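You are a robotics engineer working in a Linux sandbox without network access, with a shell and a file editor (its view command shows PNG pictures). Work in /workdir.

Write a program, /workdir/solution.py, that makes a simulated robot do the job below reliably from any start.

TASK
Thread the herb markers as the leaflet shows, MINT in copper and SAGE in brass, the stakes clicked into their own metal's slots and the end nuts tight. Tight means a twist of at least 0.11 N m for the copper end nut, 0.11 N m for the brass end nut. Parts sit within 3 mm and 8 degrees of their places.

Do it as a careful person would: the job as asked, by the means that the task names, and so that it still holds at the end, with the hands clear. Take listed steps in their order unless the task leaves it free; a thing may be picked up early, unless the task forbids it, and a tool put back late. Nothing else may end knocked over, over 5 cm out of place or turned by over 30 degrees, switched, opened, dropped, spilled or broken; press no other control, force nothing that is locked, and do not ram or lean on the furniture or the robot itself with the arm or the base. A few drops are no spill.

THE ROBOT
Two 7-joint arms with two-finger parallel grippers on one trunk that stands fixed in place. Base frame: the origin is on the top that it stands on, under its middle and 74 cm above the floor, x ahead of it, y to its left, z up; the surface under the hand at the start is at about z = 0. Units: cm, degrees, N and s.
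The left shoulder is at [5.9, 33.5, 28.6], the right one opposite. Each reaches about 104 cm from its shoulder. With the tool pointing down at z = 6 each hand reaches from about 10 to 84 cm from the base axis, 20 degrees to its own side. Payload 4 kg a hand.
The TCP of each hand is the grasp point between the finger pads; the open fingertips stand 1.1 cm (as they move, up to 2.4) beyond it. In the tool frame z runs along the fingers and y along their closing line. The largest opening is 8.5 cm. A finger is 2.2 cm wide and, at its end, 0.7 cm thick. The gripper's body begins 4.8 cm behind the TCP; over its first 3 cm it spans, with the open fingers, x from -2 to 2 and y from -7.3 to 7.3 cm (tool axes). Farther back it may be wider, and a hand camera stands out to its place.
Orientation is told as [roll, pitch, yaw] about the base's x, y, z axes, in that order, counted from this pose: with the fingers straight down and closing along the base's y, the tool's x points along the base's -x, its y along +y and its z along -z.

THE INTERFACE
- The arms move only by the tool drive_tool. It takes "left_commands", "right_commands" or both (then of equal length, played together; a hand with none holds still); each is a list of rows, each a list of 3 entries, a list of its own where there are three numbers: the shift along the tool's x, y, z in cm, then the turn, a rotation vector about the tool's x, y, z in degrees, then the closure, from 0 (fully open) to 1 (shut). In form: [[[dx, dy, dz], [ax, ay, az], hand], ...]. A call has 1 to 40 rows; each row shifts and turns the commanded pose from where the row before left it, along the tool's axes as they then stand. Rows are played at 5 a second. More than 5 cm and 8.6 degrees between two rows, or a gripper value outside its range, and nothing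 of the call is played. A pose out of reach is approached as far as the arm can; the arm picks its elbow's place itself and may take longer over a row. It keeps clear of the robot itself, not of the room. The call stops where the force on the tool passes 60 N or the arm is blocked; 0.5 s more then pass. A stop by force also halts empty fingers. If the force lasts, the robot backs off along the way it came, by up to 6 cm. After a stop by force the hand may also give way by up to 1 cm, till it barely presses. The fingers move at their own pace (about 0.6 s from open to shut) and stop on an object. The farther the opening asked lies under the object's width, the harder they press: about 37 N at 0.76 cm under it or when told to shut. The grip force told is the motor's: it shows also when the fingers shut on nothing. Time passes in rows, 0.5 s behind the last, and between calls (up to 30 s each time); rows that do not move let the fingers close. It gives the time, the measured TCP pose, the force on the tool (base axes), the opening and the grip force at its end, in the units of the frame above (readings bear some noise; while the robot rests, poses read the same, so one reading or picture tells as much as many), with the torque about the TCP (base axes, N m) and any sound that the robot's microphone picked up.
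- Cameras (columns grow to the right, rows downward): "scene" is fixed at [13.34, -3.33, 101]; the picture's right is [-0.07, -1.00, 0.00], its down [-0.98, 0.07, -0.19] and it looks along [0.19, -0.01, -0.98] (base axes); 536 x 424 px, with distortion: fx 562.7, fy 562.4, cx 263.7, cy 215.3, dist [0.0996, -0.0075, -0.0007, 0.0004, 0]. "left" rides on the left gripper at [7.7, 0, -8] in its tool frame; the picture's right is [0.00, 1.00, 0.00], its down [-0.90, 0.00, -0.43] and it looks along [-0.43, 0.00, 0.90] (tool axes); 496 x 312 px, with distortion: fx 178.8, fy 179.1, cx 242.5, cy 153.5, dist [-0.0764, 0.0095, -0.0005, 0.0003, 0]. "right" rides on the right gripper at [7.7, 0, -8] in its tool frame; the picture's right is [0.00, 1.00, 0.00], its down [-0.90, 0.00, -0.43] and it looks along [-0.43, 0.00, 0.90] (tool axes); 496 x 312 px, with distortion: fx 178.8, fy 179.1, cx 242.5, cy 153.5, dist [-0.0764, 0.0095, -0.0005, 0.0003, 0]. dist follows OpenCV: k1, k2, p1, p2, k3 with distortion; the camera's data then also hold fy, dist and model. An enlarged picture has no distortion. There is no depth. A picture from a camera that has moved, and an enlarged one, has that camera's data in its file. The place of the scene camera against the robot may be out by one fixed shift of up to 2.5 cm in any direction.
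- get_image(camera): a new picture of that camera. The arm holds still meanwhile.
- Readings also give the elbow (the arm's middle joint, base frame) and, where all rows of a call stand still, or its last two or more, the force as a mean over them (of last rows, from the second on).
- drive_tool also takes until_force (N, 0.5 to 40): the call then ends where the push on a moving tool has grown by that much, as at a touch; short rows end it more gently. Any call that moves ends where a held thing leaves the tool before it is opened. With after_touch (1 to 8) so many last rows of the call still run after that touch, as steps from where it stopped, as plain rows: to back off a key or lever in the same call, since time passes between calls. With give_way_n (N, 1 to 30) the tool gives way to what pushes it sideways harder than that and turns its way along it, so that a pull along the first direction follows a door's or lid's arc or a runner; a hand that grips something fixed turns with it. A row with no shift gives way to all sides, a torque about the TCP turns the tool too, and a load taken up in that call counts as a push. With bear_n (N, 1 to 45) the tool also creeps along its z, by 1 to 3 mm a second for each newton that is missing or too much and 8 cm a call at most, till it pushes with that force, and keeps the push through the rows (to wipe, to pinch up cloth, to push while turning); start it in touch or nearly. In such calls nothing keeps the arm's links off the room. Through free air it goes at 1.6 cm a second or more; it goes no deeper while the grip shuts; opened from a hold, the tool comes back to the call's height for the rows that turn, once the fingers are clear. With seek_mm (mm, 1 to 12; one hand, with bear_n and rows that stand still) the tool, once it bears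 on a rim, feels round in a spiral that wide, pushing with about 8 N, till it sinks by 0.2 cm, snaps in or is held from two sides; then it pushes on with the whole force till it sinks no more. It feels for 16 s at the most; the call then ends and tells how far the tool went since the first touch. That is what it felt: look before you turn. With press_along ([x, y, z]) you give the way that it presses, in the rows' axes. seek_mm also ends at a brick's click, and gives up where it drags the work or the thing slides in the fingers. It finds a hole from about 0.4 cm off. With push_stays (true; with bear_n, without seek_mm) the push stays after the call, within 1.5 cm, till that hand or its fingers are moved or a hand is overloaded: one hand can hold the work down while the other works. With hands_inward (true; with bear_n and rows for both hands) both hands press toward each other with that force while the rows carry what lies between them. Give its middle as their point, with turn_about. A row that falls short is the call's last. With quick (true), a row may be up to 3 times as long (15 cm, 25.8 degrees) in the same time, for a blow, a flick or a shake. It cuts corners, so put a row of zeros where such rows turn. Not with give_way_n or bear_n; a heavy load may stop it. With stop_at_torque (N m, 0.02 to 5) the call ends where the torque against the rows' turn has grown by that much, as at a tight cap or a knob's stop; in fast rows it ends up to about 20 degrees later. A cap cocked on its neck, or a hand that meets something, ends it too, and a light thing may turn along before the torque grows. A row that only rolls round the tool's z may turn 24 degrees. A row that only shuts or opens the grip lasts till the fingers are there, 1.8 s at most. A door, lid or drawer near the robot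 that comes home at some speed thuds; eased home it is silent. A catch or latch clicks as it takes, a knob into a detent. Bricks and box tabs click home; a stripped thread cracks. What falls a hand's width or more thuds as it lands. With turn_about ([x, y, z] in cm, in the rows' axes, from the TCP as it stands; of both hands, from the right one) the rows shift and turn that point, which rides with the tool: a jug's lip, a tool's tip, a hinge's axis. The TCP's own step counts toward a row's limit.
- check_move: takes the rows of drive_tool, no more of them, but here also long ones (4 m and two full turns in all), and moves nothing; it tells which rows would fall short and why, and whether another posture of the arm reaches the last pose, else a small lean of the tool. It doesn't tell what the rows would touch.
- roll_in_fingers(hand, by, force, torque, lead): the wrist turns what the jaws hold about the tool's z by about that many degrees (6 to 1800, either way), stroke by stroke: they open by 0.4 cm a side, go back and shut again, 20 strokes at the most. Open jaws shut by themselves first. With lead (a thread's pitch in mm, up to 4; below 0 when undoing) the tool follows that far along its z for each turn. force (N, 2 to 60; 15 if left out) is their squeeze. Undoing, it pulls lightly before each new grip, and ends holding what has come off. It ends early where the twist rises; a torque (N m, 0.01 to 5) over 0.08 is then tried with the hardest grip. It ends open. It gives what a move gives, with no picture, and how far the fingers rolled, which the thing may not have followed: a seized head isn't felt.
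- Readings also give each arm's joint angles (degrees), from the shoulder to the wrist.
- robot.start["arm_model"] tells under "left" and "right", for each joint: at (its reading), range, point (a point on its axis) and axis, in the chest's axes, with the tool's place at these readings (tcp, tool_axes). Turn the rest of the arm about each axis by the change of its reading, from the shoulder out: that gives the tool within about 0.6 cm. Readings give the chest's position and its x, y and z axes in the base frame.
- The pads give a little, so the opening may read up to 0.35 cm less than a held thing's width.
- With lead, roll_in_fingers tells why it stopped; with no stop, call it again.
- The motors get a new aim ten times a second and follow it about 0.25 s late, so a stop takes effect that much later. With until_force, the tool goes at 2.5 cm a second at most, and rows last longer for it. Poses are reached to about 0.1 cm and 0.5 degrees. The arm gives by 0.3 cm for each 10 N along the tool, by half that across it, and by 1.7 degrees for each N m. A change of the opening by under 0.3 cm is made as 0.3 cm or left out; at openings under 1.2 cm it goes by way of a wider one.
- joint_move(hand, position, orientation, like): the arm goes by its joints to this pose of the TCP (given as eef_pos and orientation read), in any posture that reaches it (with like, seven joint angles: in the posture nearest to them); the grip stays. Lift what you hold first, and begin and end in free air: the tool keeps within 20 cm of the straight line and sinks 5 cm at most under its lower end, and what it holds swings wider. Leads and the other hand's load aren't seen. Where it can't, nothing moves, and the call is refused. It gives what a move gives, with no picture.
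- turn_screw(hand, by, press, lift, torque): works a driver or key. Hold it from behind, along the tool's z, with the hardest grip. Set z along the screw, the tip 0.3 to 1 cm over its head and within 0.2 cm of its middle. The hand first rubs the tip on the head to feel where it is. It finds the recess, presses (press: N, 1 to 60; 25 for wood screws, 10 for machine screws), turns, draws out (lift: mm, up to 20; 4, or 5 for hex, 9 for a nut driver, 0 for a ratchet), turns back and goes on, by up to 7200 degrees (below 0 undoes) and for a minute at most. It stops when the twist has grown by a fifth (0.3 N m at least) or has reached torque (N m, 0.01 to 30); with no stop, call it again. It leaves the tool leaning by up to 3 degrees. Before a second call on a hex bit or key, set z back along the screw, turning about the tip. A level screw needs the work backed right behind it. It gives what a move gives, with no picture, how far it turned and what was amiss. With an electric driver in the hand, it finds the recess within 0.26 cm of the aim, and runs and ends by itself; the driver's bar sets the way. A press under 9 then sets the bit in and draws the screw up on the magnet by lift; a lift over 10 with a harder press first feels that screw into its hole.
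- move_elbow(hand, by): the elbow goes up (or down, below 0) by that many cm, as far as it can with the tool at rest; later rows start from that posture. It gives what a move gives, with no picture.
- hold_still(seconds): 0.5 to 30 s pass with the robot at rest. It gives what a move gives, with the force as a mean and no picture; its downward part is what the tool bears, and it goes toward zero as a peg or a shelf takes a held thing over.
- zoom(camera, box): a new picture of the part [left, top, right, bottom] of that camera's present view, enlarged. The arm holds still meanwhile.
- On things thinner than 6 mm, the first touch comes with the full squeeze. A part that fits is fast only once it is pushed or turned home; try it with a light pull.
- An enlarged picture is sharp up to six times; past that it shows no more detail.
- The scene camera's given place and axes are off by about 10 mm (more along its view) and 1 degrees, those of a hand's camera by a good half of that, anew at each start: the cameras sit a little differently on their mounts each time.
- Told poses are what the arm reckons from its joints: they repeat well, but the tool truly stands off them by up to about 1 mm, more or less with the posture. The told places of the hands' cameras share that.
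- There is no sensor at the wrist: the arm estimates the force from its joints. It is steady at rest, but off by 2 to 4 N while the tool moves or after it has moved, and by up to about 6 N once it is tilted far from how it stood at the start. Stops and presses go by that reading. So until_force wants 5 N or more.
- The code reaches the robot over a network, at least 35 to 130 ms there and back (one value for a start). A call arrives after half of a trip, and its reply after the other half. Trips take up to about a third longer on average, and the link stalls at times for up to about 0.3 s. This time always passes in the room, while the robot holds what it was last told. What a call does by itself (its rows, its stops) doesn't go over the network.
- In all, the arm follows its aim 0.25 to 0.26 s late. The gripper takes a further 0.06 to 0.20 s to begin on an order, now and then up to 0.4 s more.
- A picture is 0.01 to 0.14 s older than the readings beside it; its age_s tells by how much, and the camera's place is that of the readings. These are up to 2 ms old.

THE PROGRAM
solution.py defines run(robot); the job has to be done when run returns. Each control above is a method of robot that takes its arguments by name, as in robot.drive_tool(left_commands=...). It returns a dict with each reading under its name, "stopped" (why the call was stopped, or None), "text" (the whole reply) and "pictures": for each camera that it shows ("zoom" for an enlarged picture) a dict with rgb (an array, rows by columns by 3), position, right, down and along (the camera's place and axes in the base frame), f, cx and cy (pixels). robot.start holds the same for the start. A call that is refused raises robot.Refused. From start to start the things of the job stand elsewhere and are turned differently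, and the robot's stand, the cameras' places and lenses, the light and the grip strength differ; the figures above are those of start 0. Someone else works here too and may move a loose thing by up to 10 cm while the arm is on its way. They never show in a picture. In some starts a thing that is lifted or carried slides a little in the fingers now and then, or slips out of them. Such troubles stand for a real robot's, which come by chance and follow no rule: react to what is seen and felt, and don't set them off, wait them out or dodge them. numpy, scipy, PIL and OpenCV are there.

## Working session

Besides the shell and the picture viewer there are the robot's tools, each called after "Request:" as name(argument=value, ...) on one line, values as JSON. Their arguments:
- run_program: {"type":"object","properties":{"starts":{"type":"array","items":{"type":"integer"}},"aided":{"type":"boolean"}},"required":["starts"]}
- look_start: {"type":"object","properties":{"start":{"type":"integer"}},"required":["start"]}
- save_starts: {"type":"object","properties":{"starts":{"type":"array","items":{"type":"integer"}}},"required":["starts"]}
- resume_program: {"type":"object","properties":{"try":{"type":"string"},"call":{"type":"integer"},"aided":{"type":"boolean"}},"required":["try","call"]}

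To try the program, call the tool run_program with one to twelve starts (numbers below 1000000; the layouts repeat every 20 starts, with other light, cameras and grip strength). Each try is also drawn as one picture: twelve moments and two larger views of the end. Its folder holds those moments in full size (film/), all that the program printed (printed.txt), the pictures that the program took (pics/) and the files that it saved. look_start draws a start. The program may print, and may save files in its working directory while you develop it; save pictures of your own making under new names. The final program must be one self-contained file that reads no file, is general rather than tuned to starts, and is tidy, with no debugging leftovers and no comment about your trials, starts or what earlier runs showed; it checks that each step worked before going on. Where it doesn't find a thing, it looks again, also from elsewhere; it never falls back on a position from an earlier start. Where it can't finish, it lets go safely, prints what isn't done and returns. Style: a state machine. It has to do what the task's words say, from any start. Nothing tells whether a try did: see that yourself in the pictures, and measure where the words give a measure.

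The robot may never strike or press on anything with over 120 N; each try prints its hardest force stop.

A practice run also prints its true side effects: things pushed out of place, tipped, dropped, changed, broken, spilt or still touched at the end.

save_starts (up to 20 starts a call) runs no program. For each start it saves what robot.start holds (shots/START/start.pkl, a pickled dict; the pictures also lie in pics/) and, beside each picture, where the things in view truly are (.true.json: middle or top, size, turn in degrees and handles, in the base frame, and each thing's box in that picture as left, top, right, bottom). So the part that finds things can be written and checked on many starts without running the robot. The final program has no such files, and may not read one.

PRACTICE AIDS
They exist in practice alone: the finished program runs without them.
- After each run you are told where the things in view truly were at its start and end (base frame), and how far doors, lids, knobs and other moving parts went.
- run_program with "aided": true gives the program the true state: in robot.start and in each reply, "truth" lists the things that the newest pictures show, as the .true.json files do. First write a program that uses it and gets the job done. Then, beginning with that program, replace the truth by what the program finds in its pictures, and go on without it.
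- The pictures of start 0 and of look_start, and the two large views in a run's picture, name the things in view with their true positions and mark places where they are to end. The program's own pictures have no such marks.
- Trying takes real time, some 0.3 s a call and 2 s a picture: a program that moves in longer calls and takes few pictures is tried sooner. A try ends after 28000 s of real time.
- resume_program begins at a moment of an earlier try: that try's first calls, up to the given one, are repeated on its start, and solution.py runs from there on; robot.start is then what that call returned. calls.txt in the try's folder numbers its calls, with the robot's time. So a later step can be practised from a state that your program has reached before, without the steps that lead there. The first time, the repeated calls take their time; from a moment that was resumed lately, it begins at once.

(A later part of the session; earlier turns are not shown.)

```bash
cd /workdir; cat dev/d_view.py dev/e_fit.py dev/g_shapes.py dev/h_calib.py
```

```text
# ---------------------------------------------------------------- pictures

class Eye:
    """A hand's camera: where it truly sits against the place that the robot tells."""

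    def __init__(self):
        self.error = np.eye(4)


class View:
    """A picture with its camera, and the blocks that hide parts of the room in it."""

    def __init__(self, picture, eye, tool=None, screens=()):
        self.rgb = np.asarray(picture["rgb"], np.float32)
        self.smooth = cv2.GaussianBlur(self.rgb, (0, 0), 0.8)
        self.size = np.array(self.rgb.shape[1::-1])
        self.told = pose(np.column_stack([picture[k] for k in ("right", "down", "along")]), picture["position"])
        self.focal = np.array([picture["f"], picture.get("fy", picture["f"])], float)
        self.centre = np.array([picture["cx"], picture["cy"]], float)
        self.lens = np.array(picture.get("dist", np.zeros(5)), float)
        self.eye, self.tool, self.screens = eye, tool, list(screens)

    @property
    def frame(self):
        return self.told @ self.eye.error

    @property
    def place(self):
        return self.frame[:3, 3]

    def pixels(self, local):
        """Where points given in the camera's own axes fall in the picture."""
        flat = local[..., :2] / np.maximum(local[..., 2:], 1e-3)
        if self.lens.any():
            k1, k2, p1, p2, k3 = self.lens
            x, y = flat[..., 0], flat[..., 1]
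            r2 = x * x + y * y
            flat = flat * (1 + r2 * (k1 + r2 * (k2 + r2 * k3)))[..., None] + np.stack(
                [2 * p1 * x * y + p2 * (r2 + 2 * x * x), p1 * (r2 + 2 * y * y) + 2 * p2 * x * y], axis=-1)
        return flat * self.focal + self.centre

    def project(self, points):
        return self.pixels(carry(inverse(self.frame), points))

    def scale(self, point):
        """Pixels to a cm at a point."""
        return self.focal[0] / max(carry(inverse(self.frame), point)[2], 1.0)

    def shows(self, points, border=2):
        at = self.project(points)
        shown = ((at >= border) & (at <= self.size - 1 - border)).all(axis=-1)
        for screen in self.screens:
            shown &= ~screen.hides(self.place, points)
        return shown

    def colours(self, points, image=None):
        return sample(self.smooth if image is None else image, self.project(points))


def sample(image, at):
    """The image's values at an array of pixel places."""
    rows = np.clip(at, -1e4, 1e4).astype(np.float32).reshape(-1, at.shape[-2], 2)
    values = cv2.remap(image, rows, None, cv2.INTER_LINEAR, borderMode=cv2.BORDER_REPLICATE)
    return values.reshape(at.shape[:-1] + image.shape[2:])


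def from_above(view, low, high, height, cm_per_pixel):
    """The same picture as the camera would have taken it looking straight down on a patch of a level plane."""
    xs, ys = np.arange(high[0], low[0], -cm_per_pixel), np.arange(high[1], low[1], -cm_per_pixel)
    plane = grid(xs, ys, [height]).reshape(len(xs), len(ys), 3)
    blur = 0.45 * cm_per_pixel * view.scale(plane.mean(axis=(0, 1)))
    source = cv2.GaussianBlur(view.rgb, (0, 0), blur) if blur > 0.5 else view.rgb
    x, y, z = view.place
    out = View({"rgb": view.colours(plane, source), "right": -Y, "down": -X, "along": -Z, "position": view.place,
                "f": (z - height) / cm_per_pixel, "cx": (high[1] - y) / cm_per_pixel,
                "cy": (high[0] - x) / cm_per_pixel}, Eye())
    out.seen = view.shows(plane, 0)
    return out


def shrunk(view, point, half, cm_per_pixel):
    """A small square picture round a point, taken as if the camera faced it."""
    count = int(half / cm_per_pixel)
    far = np.linalg.norm(point - view.place)
    axes = swing(view.frame[:3, 2], point - view.place) @ view.frame[:3, :3]
    steps = np.arange(-count, count + 1) * cm_per_pixel
    plane = (point + grid(steps, steps) @ axes[:, 1::-1].T).reshape(len(steps), len(steps), 3)
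    blur = 0.45 * cm_per_pixel * view.scale(point)
    source = cv2.GaussianBlur(view.rgb, (0, 0), blur) if blur > 0.5 else view.rgb
    out = View({"rgb": view.colours(plane, source), "right": axes[:, 0], "down": axes[:, 1], "along": axes[:, 2],
                "position": view.place, "f": far / cm_per_pixel, "cx": count, "cy": count}, Eye())
    out.seen = view.shows(plane, 0)
    return out


def meeting_point(places, rays, guess):
    """The point nearest to all the rays; the guess settles what they leave open."""
    across = [np.eye(3) - np.outer(ray, ray) for ray in unit(rays)] + [1e-3 * np.eye(3)]
    return np.linalg.solve(sum(across), sum(a @ p for a, p in zip(across, [*places, guess])))


# ---------------------------------------------------------------- fitting outlines to pictures

def crease(a, b, face, other=None, step=0.2):
    """Rows of point, direction and the two faces' normals along a straight edge."""
    a, b = np.array(a, float), np.array(b, float)
    count = max(int(np.linalg.norm(b - a) / step), 1)
    points = a + np.outer((np.arange(count) + 0.7) / (count + 0.4), b - a)
    return np.hstack([points, np.tile([*unit(b - a), *face, *(face if other is None else other)], (count, 1))])


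def rectangle(half_x, half_y, z=0.0, middle=(0, 0), step=0.2):
    corners = np.array([(1, 1, 0), (-1, 1, 0), (-1, -1, 0), (1, -1, 0)]) * (half_x, half_y, 0) + (*middle, z)
    return np.vstack([crease(corners[i - 1], corners[i], Z, step=step) for i in range(4)])


def ring(radius, z, face, other=None, count=20):
    """A round edge about the z axis; the faces' normals are given as outward and upward parts."""
    out = turn(Z, (np.arange(count) + 0.5) * 360 / count) @ X
    normals = [out * n[0] + Z * n[1] for n in (face, face if other is None else other)]
    return np.hstack([out * radius + Z * z, np.cross(Z, out), *normals])


def lathe(profile, count=28):
    """Points and normals of the smooth skin that a profile of radius and height sweeps about z, foot first."""
    profile = np.array(profile, float)
    slope = unit(np.gradient(profile, axis=0))
    out = (turn(Z, np.linspace(0, 360, count + 1)) @ X)[None]
    points = out * profile[:, None, :1] + Z * profile[:, None, 1:]
    return np.concatenate([points, out * slope[:, None, 1:] - Z * slope[:, None, :1]], axis=-1)


class Shape:
    """The edges and smooth skins of a thing, and the blocks of it that may hide them."""

    def __init__(self, edges, skins=(), screens=()):
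        self.edges, self.skins, self.screens = np.vstack(edges), skins, screens

    def outline(self, eye):
        """The points and directions of the lines that show from a place in the thing's own axes."""
        e = self.edges
        rays = unit(eye - e[:, :3])
        rows = [e[np.maximum((rays * e[:, 6:9]).sum(axis=1), (rays * e[:, 9:]).sum(axis=1)) > 0.12, :6]]
        for skin in self.skins:
            facing = ((eye - skin[..., :3]) * skin[..., 3:]).sum(axis=-1)
            for a, b in ((np.s_[:-1], np.s_[1:]), (np.s_[:, :-1], np.s_[:, 1:])):
                cross = facing[a] * facing[b] < 0
                share = (facing[a][cross] / (facing[a][cross] - facing[b][cross]))[:, None]
                limb = skin[a][cross] * (1 - share) + skin[b][cross] * share
                rows.append(np.hstack([limb[:, :3], unit(np.cross(limb[:, 3:], eye - limb[:, :3]))]))
        rows = np.vstack(rows)
        for screen in self.screens:
            rows = rows[~screen.hides(eye, rows[:, :3])]
        return rows[:, :3], rows[:, 3:]

    def drawn(self, frame, view):
        """The outline's points that the view shows, with their pixels and their normals in the picture."""
        points, along = self.outline(carry(inverse(frame), view.place))
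        shown = view.shows(carry(frame, points))
        points, along = points[shown], along[shown]
        at = view.project(carry(frame, points))
        tangents = unit(view.project(carry(frame, points + 0.01 * along)) - at)
        return points, at, tangents[:, ::-1] * (1, -1)


BINS = 12


def edge_maps(view):
    """For each direction, how clearly an edge crosses it at each pixel, from 0 to 1."""
    image = cv2.GaussianBlur(view.rgb, (0, 0), 0.7)
    dx, dy = (cv2.Sobel(image, cv2.CV_32F, *order) / 8 for order in ((1, 0), (0, 1)))
    xx, yy, xy = (dx * dx).sum(axis=2), (dy * dy).sum(axis=2), (dx * dy).sum(axis=2)
    total = xx + yy + 1e-6
    faint = 2.5 * np.sqrt(np.median(total)) + 0.04 * cv2.GaussianBlur(image.max(axis=2), (0, 0), 3) + 0.5
    seen = ndimage.binary_erosion(view.seen, iterations=2)
    clear = total / (total + faint ** 2) * seen
    angles = np.arange(BINS) * np.pi / BINS
    return np.stack([clear * (((c * c * xx + 2 * c * s * xy + s * s * yy) / total) ** 3 - 0.25)
                     for c, s in zip(np.cos(angles), np.sin(angles))]).astype(np.float32) / 0.75


def slide(shape, frame, view, maps, reach):
    """Scores for the outline shifted by up to so many columns and rows each way."""
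    _, at, normals = shape.drawn(frame, view)
    bins = np.round(np.arctan2(normals[:, 1], normals[:, 0]) * BINS / np.pi).astype(int) % BINS
    width, height = 2 * reach[0] + 1, 2 * reach[1] + 1
    scores = np.zeros((height, width), np.float32)
    for (u, v), k in zip(np.round(at).astype(int), bins):
        scores += maps[k, v:v + height, u:u + width]
    return scores / max(len(at), 1)


def padded(maps, reach):
    return np.pad(maps, ((0, 0), (reach[1], reach[1]), (reach[0], reach[0])))


def search_plane(shape, view, low, high, height, yaws, cm_per_pixel=0.2, most=1, apart=3.0):
    """The likeliest level poses of a flat outline in a patch of a plane, best first."""
    above = from_above(view, low, high, height, cm_per_pixel)
    reach = above.size // 2
    maps = padded(edge_maps(above), reach)
    middle = np.array([*(np.asarray(high) - reach[::-1] * cm_per_pixel), height])
    scores = np.stack([slide(shape, pose(turn(Z, yaw), middle), above, maps, reach) for yaw in yaws])
    best, found = scores.max(axis=0), []
    for _ in range(most):
        v, u = np.unravel_index(best.argmax(), best.shape)
        place = middle - np.array([v - reach[1], u - reach[0], 0]) * cm_per_pixel
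        found.append(pose(turn(Z, yaws[scores[:, v, u].argmax()]), place))
        cv2.circle(best, (int(u), int(v)), int(apart / cm_per_pixel), -1, -1)
    return found


def search_near(shape, views, point, rotations, reach, size=1.7, most=4, cm_per_pixel=0.06):
    """The likeliest poses of a small thing near a point, best first; each view may shift it by itself."""
    steps = np.array([1, 1]) * int(reach / cm_per_pixel)
    totals, rays = np.zeros(len(rotations)), []
    for view in views:
        small = shrunk(view, point, size + reach, cm_per_pixel)
        maps = padded(edge_maps(small), steps)
        scores = np.stack([slide(shape, pose(rotation, point), small, maps, steps) for rotation in rotations])
        flat = scores.reshape(len(rotations), -1)
        totals += flat.max(axis=1)
        v, u = np.unravel_index(flat.argmax(axis=1), scores.shape[1:])
        across = (np.column_stack([u, v]) - steps) * cm_per_pixel
        rays.append(point - view.place + across @ small.frame[:3, :2].T)
    places = [view.place for view in views]
    return [pose(rotations[k], meeting_point(places, [ray[k] for ray in rays], point))
            for k in np.argsort(-totals)[:most]]


def edges_near(shape, frame, view, reach):
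    """For each outline point, the edge in the picture within so many pixels across it."""
    points, at, normals = shape.drawn(frame, view)
    if not len(points):
        return points, normals, np.zeros(0), np.zeros(0), np.zeros(0)
    steps = np.arange(-np.ceil(reach) - 2, np.ceil(reach) + 2.1, 0.5)
    lines = at[:, None] + steps[:, None] * normals[:, None]
    beside = (normals[:, ::-1] * (1, -1))[:, None] * np.clip(0.035 * view.scale(frame[:3, 3]), 1, 3)
    profile = sum(sample(view.smooth, lines + k * beside) for k in (-1, -0.5, 0, 0.5, 1)) / 5
    slope, steps = np.linalg.norm(profile[:, 4:] - profile[:, :-4], axis=-1) / 2, steps[2:-2]
    peaks = (slope[:, 1:-1] >= slope[:, :-2]) & (slope[:, 1:-1] > slope[:, 2:])
    faint = 1.5 + 0.02 * profile.max(axis=-1).mean(axis=1)
    merit = peaks * np.sqrt(slope[:, 1:-1]) * np.exp(-(steps[1:-1] / reach) ** 2)
    rows, k = np.arange(len(points)), merit.argmax(axis=1) + 1
    before, top, after = slope[rows, k - 1], slope[rows, k], slope[rows, k + 1]
    offsets = steps[k] + 0.25 * (before - after) / np.minimum(before - 2 * top + after, -1e-6)
    clear = top ** 2 / (top ** 2 + faint ** 2) * peaks.any(axis=1)
    return points, normals, (at * normals).sum(axis=1) + offsets, clear, offsets


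def fit(shape, frame, views, freedom, reaches=(0.15, 0.1, 0.06, 0.04), axes=None, eye=None):
    """Moves a pose till the outline lies on the edges in all views, looking ever less far (in cm) for them.

    Freedom is how far it may be off along and about the axes (its own if none are given).
    With an eye, that camera's error is found as well. Gives the pose and the share of the outline that fits.
    """
    pivot = pose(frame[:3, :3] if axes is None else axes, frame[:3, 3])
    own, first_error = inverse(pivot) @ frame, np.eye(4) if eye is None else eye.error
    spread = np.concatenate([freedom, [0.8, 0.8, 0.8, 1, 1, 1] if eye else []])
    spread = spread * np.resize([1, 1, 1] + [np.pi / 180] * 3, len(spread))
    state = np.zeros(len(spread))

    def placed(values):
        if eye:
            eye.error = first_error @ nudge(values[6:])
        return pivot @ nudge(values[:6]) @ own

    for reach in reaches:
        pixels = [max(reach * view.scale(frame[:3, 3]), 2.0) for view in views]
        found = [edges_near(shape, placed(state), view, px) for view, px in zip(views, pixels)]
        trust = np.concatenate([f[3] * min(1.0, 40 / max(len(f[3]), 1)) for f in found])
        widths = np.concatenate([np.full(len(f[3]), px / 3) for f, px in zip(found, pixels)])

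        def misses(values):
            at = placed(values)
            return np.concatenate([(v.project(carry(at, f[0])) * f[1]).sum(axis=1) - f[2] for v, f in zip(views, found)])

        slopes = np.column_stack([(misses(state + 1e-4 * e) - misses(state)) / 1e-4 for e in np.eye(len(state))])
        for _ in range(4):
            miss = misses(state)
            weighted = slopes.T * trust / (1 + (miss / widths) ** 2) ** 2 / widths ** 2
            state = state - np.linalg.solve(weighted @ slopes + np.diag(spread ** -2.0),
                                            weighted @ miss + state / spread ** 2)
    frame = placed(state)
    return frame, float(np.mean([agreement(shape, frame, view) for view in views]))


def agreement(shape, frame, view, within=0.025):
    """The share of the outline that has an edge on it."""
    pixels = max(within * view.scale(frame[:3, 3]), 1.0)
    clear, offsets = edges_near(shape, frame, view, 2.5 * pixels)[3:]
    return float((clear * np.exp(-(offsets / pixels) ** 2 / 2)).sum() / max(len(clear), 8))


# ---------------------------------------------------------------- the things of the kit

JIG_TOP, SLOT_OFFSET = 7.4, 4.5
BLADE, COLLAR, ROD_TIP, ROD_RADIUS = 6.4, 1.2, 10.2, 0.25


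def jig_shape():
    """The top of the jig; x runs along the slots."""
    edges = [rectangle(7.985, 3.18, step=0.53)]
    for side, half in itertools.product((1, -1), ((1.977, 1.576), (0.77, 0.2))):
        edges.append(rectangle(*half, middle=(side * SLOT_OFFSET, 0), step=0.23))
    return Shape(edges)


def stake_shape():
    """From the collar's underside, z runs up the rod and x across the blade."""
    width, thick, arc = 0.69, 0.1, np.radians(np.linspace(15, 165, 8))
    edges = [ring(0.87, 0.03, (1, 0), (0, -1)), ring(0.22, ROD_TIP, (1, 0), (0, 1), 10)]
    for face in (Y, -Y):
        edges += [crease(s * width * X + thick * face - 0.1 * Z, s * width * X + thick * face + (width - BLADE) * Z,
                         face, step=0.37) for s in (1, -1)]
        out, along = np.outer(np.cos(arc), X) - np.outer(np.sin(arc), Z), np.outer(np.sin(arc), X) + np.outer(np.cos(arc), Z)
        edges.append(np.hstack([width * out + thick * face + (width - BLADE) * Z, along, np.tile([*face, *face], (8, 1))]))
    skins = [lathe([(0.875, z) for z in np.linspace(0.15, 0.9, 4)]),
             lathe([(0.235, z) for z in np.linspace(COLLAR + 0.5, ROD_TIP - 0.1, 20)])]
    return Shape(edges, skins, [Block.between((-0.6, -0.6, 0.08), (0.6, 0.6, 1.1))])


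def cube_shape():
    edges = [ring(0.31, side * 0.9, (0, side), count=12) for side in (1, -1)]
    for a, b in itertools.combinations(np.vstack([np.eye(3), -np.eye(3)]), 2):
        if a @ b == 0:
            along = 0.8 * np.cross(a, b)
            edges.append(crease(0.89 * (a + b) - along, 0.89 * (a + b) + along, a, b, 0.22))
    return Shape(edges)


def glass_shape():
    heights = np.linspace(-1, 1, 7)
    edges = [edge for side in (1, -1) for edge in (ring(0.69, side * 0.605, (0, side), (0.8, 0.6 * side), 24),
                                                   ring(0.3, side * 0.605, (0, side), count=14))]
    return Shape(edges, [lathe(np.column_stack([0.9 - 0.21 * heights ** 2, 0.605 * heights]))])


def nut_shape():
    arc = np.radians(np.linspace(3, 88, 8))
    skins = [lathe([(0.83, z) for z in np.linspace(-0.9, 0.22, 7)]),
             lathe(np.column_stack([0.82 * np.cos(arc), 0.18 + 0.72 * np.sin(arc)]))]
    return Shape([ring(0.83, -0.9, (0, -1), (1, 0), 24)], skins, [Block.between((-0.55, -0.55, -0.8), (0.55, 0.55, 0.55))])


JIG, STAKE, CUBE, GLASS, NUT = jig_shape(), stake_shape(), cube_shape(), glass_shape(), nut_shape()


def settle_eye(views, jig):
    """Finds where a hand's camera truly sits, and the jig's pose, from views of the jig."""
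    eye, corners, seen = views[0].eye, grid((-7, 7), (-3, 3), [0.0]), []
    for view in views:
        yaws = heading(jig[:3, 0]) + np.arange(-3, 3.1, 1.5)
        found = search_plane(JIG, view, jig[:2, 3] - 11, jig[:2, 3] + 11, JIG_TOP, yaws, 0.12)[0]
        seen.append(inverse(view.frame) @ fit(JIG, found, [view], (1, 1, 1, 2, 2, 3), (0.3, 0.2, 0.1, 0.05))[0])

    def moved(state):
        return jig @ pose(turn(Z, state[9]), state[6:9])

    def misses(state):
        rows = [carry(view.told @ nudge(state[:6]) @ local, corners) - carry(moved(state), corners)
                for view, local in zip(views, seen)]
        return np.concatenate([np.ravel(rows), 5 * state[3:6]])

    state = optimize.least_squares(misses, np.zeros(10), loss="soft_l1", f_scale=0.2).x
    eye.error = nudge(state[:6])
    return fit(JIG, moved(state), views, (1, 1, 1, 0.01, 0.01, 2), (0.12, 0.08, 0.06, 0.04), eye=eye)
```

```bash
cd /workdir; cat dev/f_rig.py dev/x_dev.py dev/x_resume.py
```

```text
# ---------------------------------------------------------------- moving and looking

class Setback(Exception):
    """A step did not work; it may be tried again."""


SWIVELS = np.arange(-50.0, 81.0, 10.0)
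NO_LOAD = np.zeros((0, 4))


class Rig:
    """The robot with its last readings, the poses it was told to hold and the things around it."""

    def __init__(self, robot):
        self.robot, self.state = robot, robot.start
        chest = pose(np.array(self.state["chest axes"]).T, self.state["chest position"])
        self.arms = {h: Arm(self.state["arm_model"][h], chest) for h in HANDS}
        self.eyes = {h: Eye() for h in HANDS}
        self.aims = {h: self.tool(h) for h in HANDS}
        self.closures = dict.fromkeys(HANDS, 0.0)
        self.loads = dict.fromkeys(HANDS, NO_LOAD)
        self.lenses = {h: self.view(h, self.state["pictures"][h]) for h in HANDS}
        self.mounts = {h: inverse(self.tool(h)) @ self.lenses[h].told for h in HANDS}
        self.things = {"table": [TABLE]}

    def call(self, name, **arguments):
        try:
            self.state = {**self.state, **getattr(self.robot, name)(**arguments)}
        except self.robot.Refused as refusal:
            raise Setback(f"{name} was refused: {refusal}") from refusal
        return self.state

    def tool(self, hand):
        turned = Rotation.from_euler("xyz", self.state[f"{hand}_orientation"], degrees=True)
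        return pose(turned.as_matrix() @ DOWN, self.state[f"{hand}_eef_pos"])

    def joints(self, hand):
        return np.array(self.state[f"{hand}_joint angles"], float)

    def gap(self, hand):
        return float(self.state[f"{hand}_finger_gap"])

    def force(self, hand):
        return np.array(self.state[f"{hand}_wrist_force"], float)

    # --- what is in the way

    def robot_blocks(self, hand):
        """The trunk, both arms' feet and the other arm."""
        other = HANDS[1 - HANDS.index(hand)]
        arm, tool = self.arms[other], self.tool(other)
        elbow, wrist, _ = (a[0] for a in arm.forward(self.joints(other)))
        feet = [Block.capsule(a.shoulder * (1, 1, 0), a.shoulder, 5.5) for a in self.arms.values()]
        limbs = [Block.capsule(arm.shoulder, elbow, 6), Block.capsule(elbow, wrist, 6)]
        return TRUNK + feet + limbs + [block.moved(tool) for block in hand_blocks(self.gap(other))]

    def blocks(self, but=()):
        return [block for name, blocks in self.things.items() if name not in but for block in blocks]

    def hand_room(self, hand, tools, gap=None, but=(), load=None):
        """The least clearance of the hand and its load at each of the tool poses."""
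        balls = hand_balls(self.gap(hand) if gap is None else gap)
        balls = place_balls(tools, np.vstack([balls, self.loads[hand] if load is None else load]))
        return np.minimum(clearance(balls, self.blocks(but)), clearance(balls, self.robot_blocks(hand)) - 0.3)

    def arm_room(self, hand, joints):
        return clearance(arm_balls(self.arms[hand], joints), self.blocks() + self.robot_blocks(hand))

    def posture(self, hand, tools):
        """The best joint angles for the first of the poses that serve for all of them, and their cost."""
        arm = self.arms[hand]
        options = np.stack([arm.postures(tool, SWIVELS) for tool in tools])
        slack = arm.slack(options).min(axis=0)
        room = self.arm_room(hand, options.reshape(-1, 7)).reshape(len(tools), -1).min(axis=0)
        jumps = np.abs(options - options[0]).max(axis=(0, 2))
        lift, twist = options[..., 1].min(axis=0), options[..., 5].min(axis=0)
        fit = (slack >= (10, 6, 10, 2.5, 10, 5, 10)).all(axis=1) & (room > 1) & (jumps < 100) & (twist > 12)
        cost = (np.maximum(1 - slack / (30, 20, 30, 10, 30, 20, 40), 0) ** 2).sum(axis=1) * 3
        cost += ((SWIVELS - 25) / 50) ** 2 + np.maximum(1 - room / 6, 0)
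        cost += np.maximum(1 - lift / 15, 0) + np.maximum(1 - twist / 35, 0)
        cost += np.abs(options[0] - self.joints(hand)).max(axis=1) / 300
        best = int(np.argmin(np.where(fit, cost, np.inf)))
        return (options[0, best], float(cost[best])) if fit[best] else (None, np.inf)

    # --- moves

    def settle(self, hand, aim):
        """Keeps the commanded pose unless the tool has ended elsewhere."""
        tool = self.tool(hand)
        near = np.linalg.norm(tool[:3, 3] - aim[:3, 3]) < 0.1 and turn_between(tool, aim) < 0.45
        self.aims[hand] = aim if near else tool

    def drive(self, hand, rows, **options):
        self.call("drive_tool", **{f"{hand}_commands": rows}, **options)

    def rest_rows(self, hand, count):
        return [[[0.0] * 3, [0.0] * 3, self.closures[hand]]] * count

    def glide(self, hand, goal, step=2.5, **options):
        """A straight move; tells whether it got there."""
        start = self.aims[hand]
        shift = goal[:3, 3] - start[:3, 3]
        twist = Rotation.from_matrix(start[:3, :3].T @ goal[:3, :3]).as_rotvec()
        count = int(np.clip(np.ceil(max(np.linalg.norm(shift) / step, np.degrees(np.linalg.norm(twist)) / 6)), 1, 40))
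        axes = start[:3, :3] @ Rotation.from_rotvec(np.outer(np.arange(count) / count, twist)).as_matrix()
        self.drive(hand, [[(shift @ a / count).tolist(), np.degrees(twist / count).tolist(), self.closures[hand]]
                          for a in axes], **options)
        self.settle(hand, goal)
        tool = self.tool(hand)
        return not self.state["stopped"] and np.linalg.norm(tool[:3, 3] - goal[:3, 3]) < 0.4

    def go(self, hand, goal, step=2.5):
        """A straight move through free air."""
        if not self.glide(hand, goal, step) and (self.state["stopped"] or not self.glide(hand, goal, step)):
            raise Setback(f"the {hand} hand did not get to its goal ({self.state['stopped'] or 'out of reach'})")

    def grip(self, hand, gap):
        self.closures[hand] = float(np.clip(1 - gap / OPEN, 0, 1))
        self.drive(hand, self.rest_rows(hand, 1))
        return self.gap(hand)

    def path_is_free(self, hand, start, end):
        """Whether the arm can turn its joints evenly from one posture to another."""
        path = np.linspace(start, end, 8 + int(np.abs(end - start).max() / 2))
        tools = self.arms[hand].forward(path)[2]
        room = np.minimum(self.hand_room(hand, tools), self.arm_room(hand, path))
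        places = tools[:, :3, 3]
        from_ends = np.minimum(np.linalg.norm(places - places[0], axis=1) + 2 * room[0],
                               np.linalg.norm(places - places[-1], axis=1) + 2 * room[-1])
        return bool((room >= np.minimum(from_ends / 2 - 0.3, 2.5)).all())

    def stages(self, hand, start, end):
        """Postures along an even turn of the joints, so close that the tool goes nearly straight between them."""
        places = self.arms[hand].forward(np.linspace(start, end, 21))[2][:, :3, 3]
        stray = np.linalg.norm(places - np.linspace(places[0], places[-1], 21), axis=1).max()
        if stray < 14 and min(places[0, 2], places[-1, 2]) - places[:, 2].min() < 3.5:
            return [end]
        return self.stages(hand, start, (start + end) / 2) + self.stages(hand, (start + end) / 2, end)

    def route(self, hand, goal, posture):
        """Postures to pass through, ending with the given one."""
        start, here = self.joints(hand), self.tool(hand)
        if self.path_is_free(hand, start, posture):
            return [posture]
        arm, stops = self.arms[hand], []
        middle = arm.forward((start + posture) / 2)[2][0]
        for height, frame in itertools.product((22, 30, 38), (goal, here, middle)):
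            raised = shifted(frame, Z * max(height - frame[2, 3], 3))
            stops.append(self.posture(hand, [raised])[0])
        for yaw in (0, 90, -90, 180):
            stops.append(self.posture(hand, [pose(downward(yaw), (32, 17 * arm.side, 34))])[0])
        stops = [stop for stop in stops if stop is not None]
        firsts = [stop for stop in stops if self.path_is_free(hand, start, stop)]
        lasts = [stop for stop in stops if self.path_is_free(hand, stop, posture)]
        pairs = sorted(itertools.product(firsts, lasts), key=lambda pair: 20 * (pair[0] is not pair[1]) + sum(
            np.abs(a - b).max() for a, b in zip((start, *pair), (*pair, posture))))
        for first, last in pairs:
            if first is last:
                return [first, posture]
            if self.path_is_free(hand, first, last):
                return [first, last, posture]
        raise Setback(f"there is no free way for the {hand} arm")

    def joint_move(self, hand, goal, posture):
        angles = Rotation.from_matrix(goal[:3, :3] @ DOWN).as_euler("xyz", degrees=True)
        self.call("joint_move", hand=hand, position=goal[:3, 3].tolist(), orientation=angles.tolist(),
                  like=posture.tolist())
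        self.settle(hand, goal)
        if self.state["stopped"]:
            raise Setback(f"the {hand} arm was stopped: {self.state['stopped']}")

    def travel(self, hand, goal, posture=None):
        """Takes the tool to a pose, round whatever is in the way."""
        posture = self.posture(hand, [goal])[0] if posture is None else posture
        if posture is None:
            raise Setback(f"the {hand} arm cannot reach its goal")
        way = [self.joints(hand)] + self.route(hand, goal, posture)
        for stop in [stop for a, b in zip(way, way[1:]) for stop in self.stages(hand, a, b)][:-1]:
            self.joint_move(hand, self.arms[hand].forward(stop)[2][0], stop)
        self.joint_move(hand, goal, posture)

    def park(self, hand):
        """Takes a hand to its own side, out of the other's way."""
        place = (38, 32 * self.arms[hand].side, 30)
        if np.linalg.norm(self.tool(hand)[:3, 3] - place) > 3:
            goals = [pose(downward(yaw), place) for yaw in range(0, 360, 30)]
            self.travel(hand, min(goals, key=lambda goal: self.posture(hand, [goal])[1]))

    # --- pictures

    def view(self, hand, picture):
        tool = self.tool(hand)
        return View(picture, self.eyes[hand], tool, [s.moved(tool) for s in hand_screens(self.gap(hand))])

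    def look(self, hand, points, spare=0.0):
        """An enlarged picture that takes in the points with so many cm to spare."""
        lens, points = self.lenses[hand], np.atleast_2d(points)
        local = carry(inverse(self.tool(hand) @ self.mounts[hand] @ lens.eye.error), points)
        at = np.clip(lens.pixels(local), 0, lens.size)
        extent = np.ptp(at, axis=0) + 2 * spare * lens.focal[0] / max(np.linalg.norm(local, axis=1).min(), 1.0)
        size = lens.size * np.clip((extent / lens.size).max(), 1 / 6, 1)
        corner = np.clip((at.min(axis=0) + at.max(axis=0) - size) / 2, 0, lens.size - size)
        box = [int(round(v)) for v in (*corner, *(corner + size))]
        return self.view(hand, self.call("zoom", camera=hand, box=box)["pictures"]["zoom"])

    @staticmethod
    def viewpoint(target, distance, yaw, lean=0.0, aside=0.0):
        """The tool pose from which the camera sees a target clear of the fingers."""
        rotation = downward(yaw, lean)
        return pose(rotation, np.asarray(target) - rotation @ (CAMERA + distance * unit((-0.2, 0, 1)) + aside * Y))

import pickle, time
np.set_printoptions(precision=2,suppress=True,linewidth=170)
class Dev:
    def __init__(s,robot): s.rig=Rig(robot); s.log=[]; s.truth={}; s.note()
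    def note(s):
        for t in s.rig.state.get('truth',[]):
            key=t['name'] if 'glass' not in t['name'] else 'glass%d_%d'%(round(t['centre'][0]),round(t['centre'][1]))
            s.truth[key]=t
    def look(s,tag,h,pts,spare):
        rig=s.rig; v=rig.look(h,pts,spare); s.note(); s.log.append(dict(tag=tag,hand=h,pic=rig.state['pictures']['zoom'],tool=rig.tool(h),gap=rig.gap(h),joints=rig.joints(h),eye=rig.eyes[h].error,truth=rig.state.get('truth'))); return v
    def say(s,tag,h):
        rig=s.rig; t=rig.state['text']; print(tag,rig.tool(h)[:3,3],'F',rig.force(h),'gap',rig.gap(h),'|',[l for l in t.split('\n') if not l.startswith(('left_','right_','chest','time_s','left joints','right joints'))])
    def room(s):
        rig=s.rig; t=dict(yaw=-90,centre=[s.truth['copper marker stake']['centre'][0]+23 if 'gx' not in s.truth else s.truth['gx']+23,0,13.3]); L=pose(turn(Z,t['yaw']+90),t['centre'])@pose(turn(Y,30),(-9.65,0,-13.25))
        rig.things['leaflet']=[Block.between((0,-29,0),(6,33,30.6),L)]
        rig.things['wall']=[Block.between((-50,55,0),(100,90,150))]
        jig=s.truth['threading jig']; J=pose(turn(Z,jig['yaw']),jig['centre']+np.array([0,0,3.7]))
        rig.things['jig']=[Block.between((-8,-3.2,-7.4),(8,3.2,0),J)]; return J
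    def calib(s,h,J):
        rig=s.rig; vs=[]
        for yaw,lean in ((-60,0),(-150,0),(-240,0),(-180,25),(-90,-20),(0,20)):
            T=rig.viewpoint(J[:3,3],20,yaw+(30 if h=='left' else 0),lean)
            try:
                if rig.hand_room(h,T)[0]<2: raise Setback('room')
                rig.travel(h,T)
            except Setback as e: print(h,yaw,lean,e); continue
            vs.append(s.look('jig',h,carry(J,grid((-8,8),(-3.2,3.2),[0])),.7))
        J,a=settle_eye(vs,J); print('jig',h,J[:3,3],heading(J[:3,0]),a)
        cols=[vs[0].colours(carry(J,[(k*4.5+1.3,1,0),(k*4.5-1.3,-1,0)])).mean(0) for k in (1,-1)]
        yel=[(c[1]-c[2])/(c[0]-c[2]) for c in cols]
        return J@pose(turn(Z,180)) if yel[0]>yel[1] else J
def delta(F,F2): d=inverse(F)@F2; return np.r_[d[:3,3],np.degrees(Rotation.from_matrix(d[:3,:3]).as_rotvec())]
def run(robot):
    if 'arm_model' not in robot.start or len(robot.start.get('pictures',{}))<3:
        print('resumed',[k for k in robot.start if not k.startswith(('left','right'))]); pics={h:robot.get_image(camera=h)['pictures'][h] for h in HANDS}
        robot.start={'arm_model':MODEL,**robot.start,'pictures':pics}
    d=Dev(robot)
    try: body(d,d.rig,d.truth,d.look,d.say)
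    finally: pickle.dump(dict(log=d.log,truth=d.truth),open('log.pkl','wb'))
STATE={'left': ([[-0.5942, 0.8043, 0.0, 30.2206], [-0.8043, -0.5942, 0.0, 0.2583], [0.0, -0.0, 1.0, 7.3431], [0.0, 0.0, 0.0, 1.0]], [[0.99997, -0.00293, -0.00705, -0.25084], [0.00292, 0.99999, -0.00172, 0.38664], [0.00706, 0.0017, 0.99997, 0.18766], [0.0, 0.0, 0.0, 1.0]]), 'right': ([[-0.6016, 0.7988, 0.0, 30.249], [-0.7988, -0.6016, 0.0, 0.3016], [0.0, -0.0, 1.0, 7.3647], [0.0, 0.0, 0.0, 1.0]], [[0.99982, -0.0143, -0.01222, 0.33617], [0.01438, 0.99987, 0.00669, 0.79045], [0.01212, -0.00686, 0.9999, -0.13803], [0.0, 0.0, 0.0, 1.0]])}
MODEL={'left': {'at': [-35.73, 30.4, -82.51, 98.37, 30.72, 79.08, 127.86], 'range': [[-175.0, 175.0], [-126.0, 126.0], [-175.0, 175.0], [2.0, 145.0], [-175.0, 175.0], [-117.0, 117.0], [-175.0, 175.0]], 'point': [[6.0, 33.0, -12.83], [5.69, 33.44, 0.0], [13.96, 40.17, 18.15], [22.21, 46.0, 36.61], [34.39, 29.48, 32.96], [40.77, 21.26, 30.94], [40.73, 21.27, 14.19]], 'axis': [[0.0, 0.0, -1.0], [-0.5839, 0.8118, 0.0], [0.4108, 0.2955, 0.8625], [0.618, 0.6052, -0.5018], [0.6034, -0.7743, -0.1908], [0.7888, 0.6147, -0.0003], [-0.0011, 0.0009, -1.0]], 'slides': [False, False, False, False, False, False, False], 'tcp': [40.72, 21.28, -0.01], 'tool_axes': [[-1.0, -0.0012, 0.0011], [-0.0012, 1.0, 0.0009], [-0.0011, 0.0009, -1.0]]}, 'right': {'at': [-36.76, 34.79, -80.9, 82.5, 34.29, 90.96, 138.49], 'range': [[-175.0, 175.0], [-126.0, 126.0], [-175.0, 175.0], [2.0, 145.0], [-175.0, 175.0], [-117.0, 117.0], [-175.0, 175.0]], 'point': [[6.0, -33.0, -12.83], [5.68, -33.43, 0.0], [14.91, -41.13, 17.28], [24.17, -47.92, 34.92], [39.43, -33.72, 35.65], [47.35, -26.68, 35.84], [47.34, -26.66, 19.09]], 'axis': [[0.0, 0.0, 1.0], [0.5985, 0.8011, 0.0], [-0.4571, 0.3415, -0.8213], [-0.555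, 0.612, 0.5634], [-0.7487, -0.6627, -0.0178], [-0.6628, 0.7488, 0.0001], [-0.0007, -0.0007, 1.0]], 'slides': [False, False, False, False, False, False, False], 'tcp': [47.35, -26.65, 4.89], 'tool_axes': [[-1.0, 0.0001, -0.0007], [0.0001, 1.0, 0.0007], [0.0007, 0.0007, -1.0]]}}
```

```bash
cd /workdir; cat dev/x3.py dev/x4.py dev/x5.py; cat dev/x2.py
```

```text
def body(d,rig,truth,look,say):
    J=d.room(); Js={}
    rig.park('left'); Js['right']=d.calib('right',J); rig.park('right'); Js['left']=J=d.calib('left',J); rig.park('left')
    print('STATE',repr({h:(Js[h].round(4).tolist(),rig.eyes[h].error.round(5).tolist()) for h in HANDS}))
    def ball(held): return np.c_[carry(held,np.outer(np.linspace(-BLADE,ROD_TIP,12),Z)),np.full(12,.5)]
    for metal,side in (('copper',1),('brass',-1)):
        h='right'; c=np.array(truth[metal+' marker stake']['centre']); S=pose(np.column_stack([Y,Z,X]),c-1.9*X)
        G=pose(np.column_stack([-Z,X,-Y]),(0,fingertip(1.8)-.7,.6)); T=S@G; pre=shifted(T,Z*7)
        rig.grip(h,3.2); rig.travel(h,pre,rig.posture(h,[pre,T])[0])
        look('stake_pre',h,carry(S,[(0,0,-BLADE),(0,0,4)]),1)
        rig.go(h,T); say('at',h); look('stake_at',h,carry(S,[(0,0,-BLADE),(0,0,4)]),1)
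        rig.grip(h,0); say('gripped',h); rig.go(h,shifted(T,Z*8)); say('lifted',h)
        held=inverse(G)
        def inhand(tag,h,free):
            nonlocal held
            F=rig.tool(h)@held; v=look(tag,h,carry(F,[(0,0,-BLADE),(0,0,2)]),1)
            F2,a=fit(STAKE,F,[v],free,(.3,.2,.1,.05)); print(tag,delta(F,F2),a); held=inverse(rig.tool(h))@F2
        inhand('stake_held',h,(.1,.3,.3,3,1,5)); rig.loads[h]=ball(held)
        best=None; t0=time.time()
        for x,y,yaw,th,flip in itertools.product((30,36),(-18,-8),(0,25,-25),(35,50),(1,-1)):
            M=pose(turn(Z,yaw)@turn(X,-th)@turn(Z,180),(x,y,22))
            K=pose(np.column_stack([-flip*X,flip*Y,-Z]),(0,0,ROD_TIP+PALM+.6)); Tg=M@inverse(held); Tr=M@K; Tp=Tr@pose(place=(0,0,-8))
            if min(clearance(place_balls(Tg,np.vstack([hand_balls(2),rig.loads[h]])),rig.blocks()).min(),clearance(place_balls([Tr,Tp],hand_balls(2)),rig.blocks()).min())<2: continue
            qg,cg=rig.posture('right',[Tg]); qr,cr=rig.posture('left',[Tp,Tr])
            if best is None or cg+cr<best[0]: best=(cg+cr,(x,y,yaw,th,flip),qg,qr,M,K,Tg,Tr,Tp)
        print('handover',best[:4],time.time()-t0); _,_,qg,qr,M,K,Tg,Tr,Tp=best
        rig.travel(h,Tg,qg); h='left'; rig.grip(h,2.5); rig.travel(h,Tp,qr)
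        v=look('hand_pre',h,carry(M,[(0,0,-BLADE),(0,0,ROD_TIP)]),1); F2,a=fit(STAKE,M,[v],(.3,.3,.3,3,3,5),(.3,.2,.1,.05)); print('seen by left',delta(M,F2),a)
        rig.go(h,Tr); say('at rod',h); look('hand_at',h,carry(M,[(0,0,-BLADE),(0,0,ROD_TIP)]),1)
        rig.grip(h,0); say('both',h); say('both','right')
        rig.grip('right',3.5); rig.loads['right']=NO_LOAD; rig.go('right',Tg@pose(place=(0,0,-6))); rig.park('right')
        held=inverse(K); inhand('stake_left',h,(.3,.05,.3,.5,3,8)); rig.loads[h]=ball(held)
        best=None
        for yaw in (0,180):
            seat=J@pose(turn(Z,yaw),(side*4.5,0,0)); Ts=[shifted(seat,Z*z)@inverse(held) for z in (BLADE+3.5,BLADE,0)]
            q,cost=rig.posture(h,Ts); print(yaw,q,cost,rig.hand_room(h,Ts,load=NO_LOAD))
            if q is not None and (best is None or cost<best[0]): best=(cost,q,seat,Ts)
        _,q,seat,Ts=best
        rig.travel(h,Ts[0],q); inhand('stake_hover',h,(.3,.05,.3,.5,3,8))
        rig.go(h,shifted(seat,Z*(BLADE+.6))@inverse(held)); say('hover',h)
        v=look('stake_slot',h,carry(seat,grid((-2,2),(-1.6,1.6),[0,2])),.3)
        J2,a=fit(JIG,J,[v],(.3,.3,.01,.01,.01,.01),(.15,.08,.05)); print('jig again',J2[:3,3]-J[:3,3],a)
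        for z in (BLADE-.3,BLADE-1,BLADE-2,2,.6,.3,0,-.3,-.6,-.9,-1.2,-1.5,-1.8,-2.1):
            goal=shifted(seat,Z*z)@inverse(held); rig.glide(h,goal,step=.4); rig.aims[h]=goal if not rig.state['stopped'] else rig.tool(h)
            say('in %.1f (%.2f)'%(z,(rig.tool(h)@held)[2,3]-J[2,3]),h)
            if rig.state['stopped'] or abs(rig.force(h)[2])>45: break
        look('stake_in',h,carry(seat,grid((-2,2),(-1.6,1.6),[0,2])),.3)
        rig.grip(h,2.5); rig.loads[h]=NO_LOAD; say('open',h)
        rig.go(h,shifted(rig.aims[h],Z*11))
        look('stake_done',h,carry(seat,[(0,0,0),(0,0,ROD_TIP)]),2); print(truth[metal+' marker stake'])
        rig.things[metal]=[Block.capsule(seat[:3,3],carry(seat,Z*ROD_TIP),.9)]
        rig.park(h)
def body(d,rig,truth,look,say):
    Js={h:np.array(STATE[h][0]) for h in HANDS}
    for h in HANDS: rig.eyes[h].error=np.array(STATE[h][1])
    rig.call('get_image',camera='scene'); d.note(); truth['gx']=33; d.room()
    rods={h:carry(Js[h],(4.5,0,10.4)) for h in HANDS}
    rig.things['copper']=[Block.capsule(rods['left']-10*Z,rods['left']-.6*Z,.9)]
    def best_of(h,options):
        r=[(rig.posture(h,Ts),Ts) for Ts in options if rig.hand_room(h,Ts[0])[0]>0.5]; (q,c),Ts=min(r,key=lambda x:x[0][1]); return q,Ts
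    def pick(h,t,depth,shape,yaws):
        c=np.array(t['centre']); top=t['foot_top_z'][1]
        z=top-depth+fingertip(1.8)
        q,Ts=best_of(h,[[pose(downward(y),(c[0],c[1],z+dz)) for dz in (6,0)] for y in yaws])
        rig.grip(h,3.4); rig.travel(h,Ts[0],q); look('pre',h,c,1.6); rig.go(h,Ts[1]); look('at',h,c,1.6); rig.grip(h,0); say('grip',h); look('gripped',h,c,1.6)
        held=inverse(rig.tool(h))@pose(turn(Z,t['yaw']),c); rig.go(h,shifted(Ts[1],Z*6))
        F=rig.tool(h)@held; v=look('held',h,F[:3,3],1.4); F2,a=fit(shape,F,[v],(.2,.05,.1,.5,3,1),axes=rig.tool(h)[:3,:3]); print('in hand',(inverse(rig.tool(h))@F2)[:3,3],held[:3,3],a)
        held[1,3]=0; rig.loads[h]=np.array([[*held[:3,3],1.3]]); return held
    def thread(h,held,half,seat_z,off,quarter=90):
        rod=rods[h]; yaw0=heading(Js[h][:3,0]); back=inverse(held)
        def T(y,z): return pose(downward(y),np.array([rod[0],rod[1],z])-downward(y)@(held[:3,3]+off*Y))
        q,Ts=best_of(h,[[T(y,rod[2]+half+3),T(y,rod[2]+half+1),T(y,rod[2]+half-.6),T(y,max(seat_z,rod[2]+PALM-held[2,3]+.3))] for y in yaw0+np.arange(0,360,90)])
        rig.travel(h,Ts[0],q); look('over3',h,[rod,rod+3.9*Z],1.2); rig.go(h,Ts[1]); look('over1',h,[rod,rod+1.9*Z],1.2); say('over',h)
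        return Ts
    stack=8.8
    h='right'; t=[t for k,t in truth.items() if 'glass' in k and t['centre'][0]>40][0]
    todo=[('right',t,GLASS,.6,.9,0)]+[('left',truth[c+' letter bead'],CUBE,.9,1.1,o) for c,o in (('teal',0),('yellow',.1),('red',.17),('purple',.25))]
    for h,t,shape,half,depth,off in todo:
        print('---',t['name'],off); rig.park(HANDS[1-HANDS.index(h)])
        held=pick(h,t,depth,shape,t['yaw']+np.arange(0,360,90)); Ts=thread(h,held,half,stack+half+.1,off)
        ok=rig.glide(h,Ts[2],step=.2,until_force=6); say('touch %s bottom %.2f'%(ok,(rig.tool(h)@held)[2,3]-half),h); look('on',h,rods[h],1.6)
        if not ok:
            rig.drive(h,rig.rest_rows(h,5),bear_n=8,seek_mm=4); rig.aims[h]=rig.tool(h); say('seek',h); look('sought',h,rods[h],1.6)
        goal=rig.aims[h].copy(); goal[2,3]=Ts[3][2,3]
        ok=rig.glide(h,goal,step=.5,until_force=6); say('down %s bottom %.2f of %.2f'%(ok,(rig.tool(h)@held)[2,3]-half,stack),h); look('down',h,(rig.tool(h)@held)[:3,3],1.6)
        rig.grip(h,3); say('open',h); rig.loads[h]=NO_LOAD; look('open',h,(rig.tool(h)@held)[:3,3],1.6)
        goal=rig.aims[h].copy(); goal[2,3]=rods[h][2]+5; rig.go(h,goal); look('after',h,[rods[h],rods[h]-10*Z],1.5); stack+=2*half
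        print([(x['name'],x['centre'],x['yaw'],x['tilt']) for x in rig.state['truth'] if x['centre'][2]>5])
    h='left'; rig.travel('right',pose(downward(0),(40,-55,30))); t=truth['copper end nut']; print(t)
    if t['tilt']>5: t=truth['brass end nut']
    held=pick(h,t,1.5,NUT,np.arange(0,360,30)); Ts=thread(h,held,.9,17,0)
    ok=rig.glide(h,Ts[2],step=.2,until_force=6); say('touch %s bottom %.2f'%(ok,(rig.tool(h)@held)[2,3]-.9),h); look('nut_on',h,rods[h],1.6)
def body(d,rig,truth,look,say):
    h='left'; rig.eyes[h].error=np.array(STATE[h][1]); rig.closures[h]=1-rig.gap(h)/8.5; rod=np.array([27.6,-3.3,17.8])
    def tr(): return [(x['name'][:4],x['yaw']) for x in rig.state['truth'] if x['centre'][2]>10]
    for by,tq in ((200,.05),(45,.05),(45,.05),(45,.05),(90,.08),(90,.11),(90,.11),(90,.14),(90,.17),(90,.17),(90,.2),(90,.25),(90,.3),(90,.5)):
        y=rig.state['left_orientation'][2]; r=rig.call('roll_in_fingers',hand=h,by=by,force=15,torque=tq,lead=.8); t=r['text'].split('chest axes')[-1].split('\n')[1:]; y=rig.state['left_orientation'][2]-y
        look('n',h,rod,1.6); print(by,tq,round(y,1),t,tr())

import pickle, time
np.set_printoptions(precision=2,suppress=True,linewidth=170)
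def run(robot):
    rig=Rig(robot); log=[]; truth={}
    def note():
        for t in rig.state.get('truth',[]):
            key=t['name'] if 'glass' not in t['name'] else 'glass%d_%d'%(round(t['centre'][0]),round(t['centre'][1]))
            truth[key]=t
    def look(tag,h,pts,spare):
        rig.look(h,pts,spare); note(); log.append(dict(tag=tag,hand=h,pic=rig.state['pictures']['zoom'],tool=rig.tool(h),gap=rig.gap(h),joints=rig.joints(h)))
    note(); t0=time.time()
    gx=[t for k,t in truth.items() if 'stake' in k][0]['centre'][0]
    rig.things['leaflet']=[Block.capsule((gx+27,-40,0),(gx+27,40,0),12),Block.between((gx+28,-90,0),(gx+60,90,28))]
    rig.things['wall']=[Block.between((-50,55,0),(100,90,150))]
    rig.things['work']=[Block.between((10,-15,0),(50,15,7.4))]
    for h in HANDS:
        s=rig.arms[h].side
        c=np.array([30,23*s,0]); rig.travel(h,rig.viewpoint(c,45,0,11)); look('survey',h,c+grid((-21,21),(-30,30),[0]),0)
        rig.park(h)
    for h in HANDS:
        s=rig.arms[h].side
        if h=='left':
            c=np.array([31,0,4]); rig.travel(h,rig.viewpoint(c,41,0,11)); look('middle',h,c+grid((-20,20),(-30,30),[0]),0)
        jig=truth['threading jig']; J=pose(turn(Z,jig['yaw']),jig['centre']+np.array([0,0,3.7]))
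        for yaw,lean in ((-30,0),(-120,0),(-210,0),(-270,0),(-180,25),(-90,-20),(0,25)):
            T=rig.viewpoint(J[:3,3],20,yaw-(30 if h=='right' else 0),lean)
            try:
                if rig.hand_room(h,T)[0]<2: raise Setback('room')
                rig.travel(h,T)
            except Setback as e: print(h,yaw,lean,e); continue
            look('jig',h,carry(J,grid((-8,8),(-3.2,3.2),[0])),.7)
        for k,t in list(truth.items()):
            c=np.array(t['centre'])
            if c[1]*s<0 or not any(w in k for w in ('bead','glass','nut','stake')) or 'board' in k or 'grey' in k: continue
            best=None
            for yaw,lean in itertools.product(range(-180,180,45),(0,15,30,-15)):
                Ts=[rig.viewpoint(c,22,yaw,lean,a) for a in (-5,5)]
                if rig.hand_room(h,Ts).min()<2: continue
                q,cost=rig.posture(h,Ts); cost+=abs(lean)/30
                if q is not None and (best is None or cost<best[0]): best=(cost,q,Ts,yaw,lean)
            try:
                rig.travel(h,best[2][0],best[1]); pts=c+np.outer((-8.3,8.3) if 'stake' in k else (0,),X)
                look(k,h,pts,1.5); rig.go(h,best[2][1]); look(k,h,pts,1.5)
            except Setback as e: print(k,e)
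        rig.park(h)
    print('real',time.time()-t0)
    pickle.dump(dict(log=log,truth=truth,start=robot.start),open('log.pkl','wb'))
```

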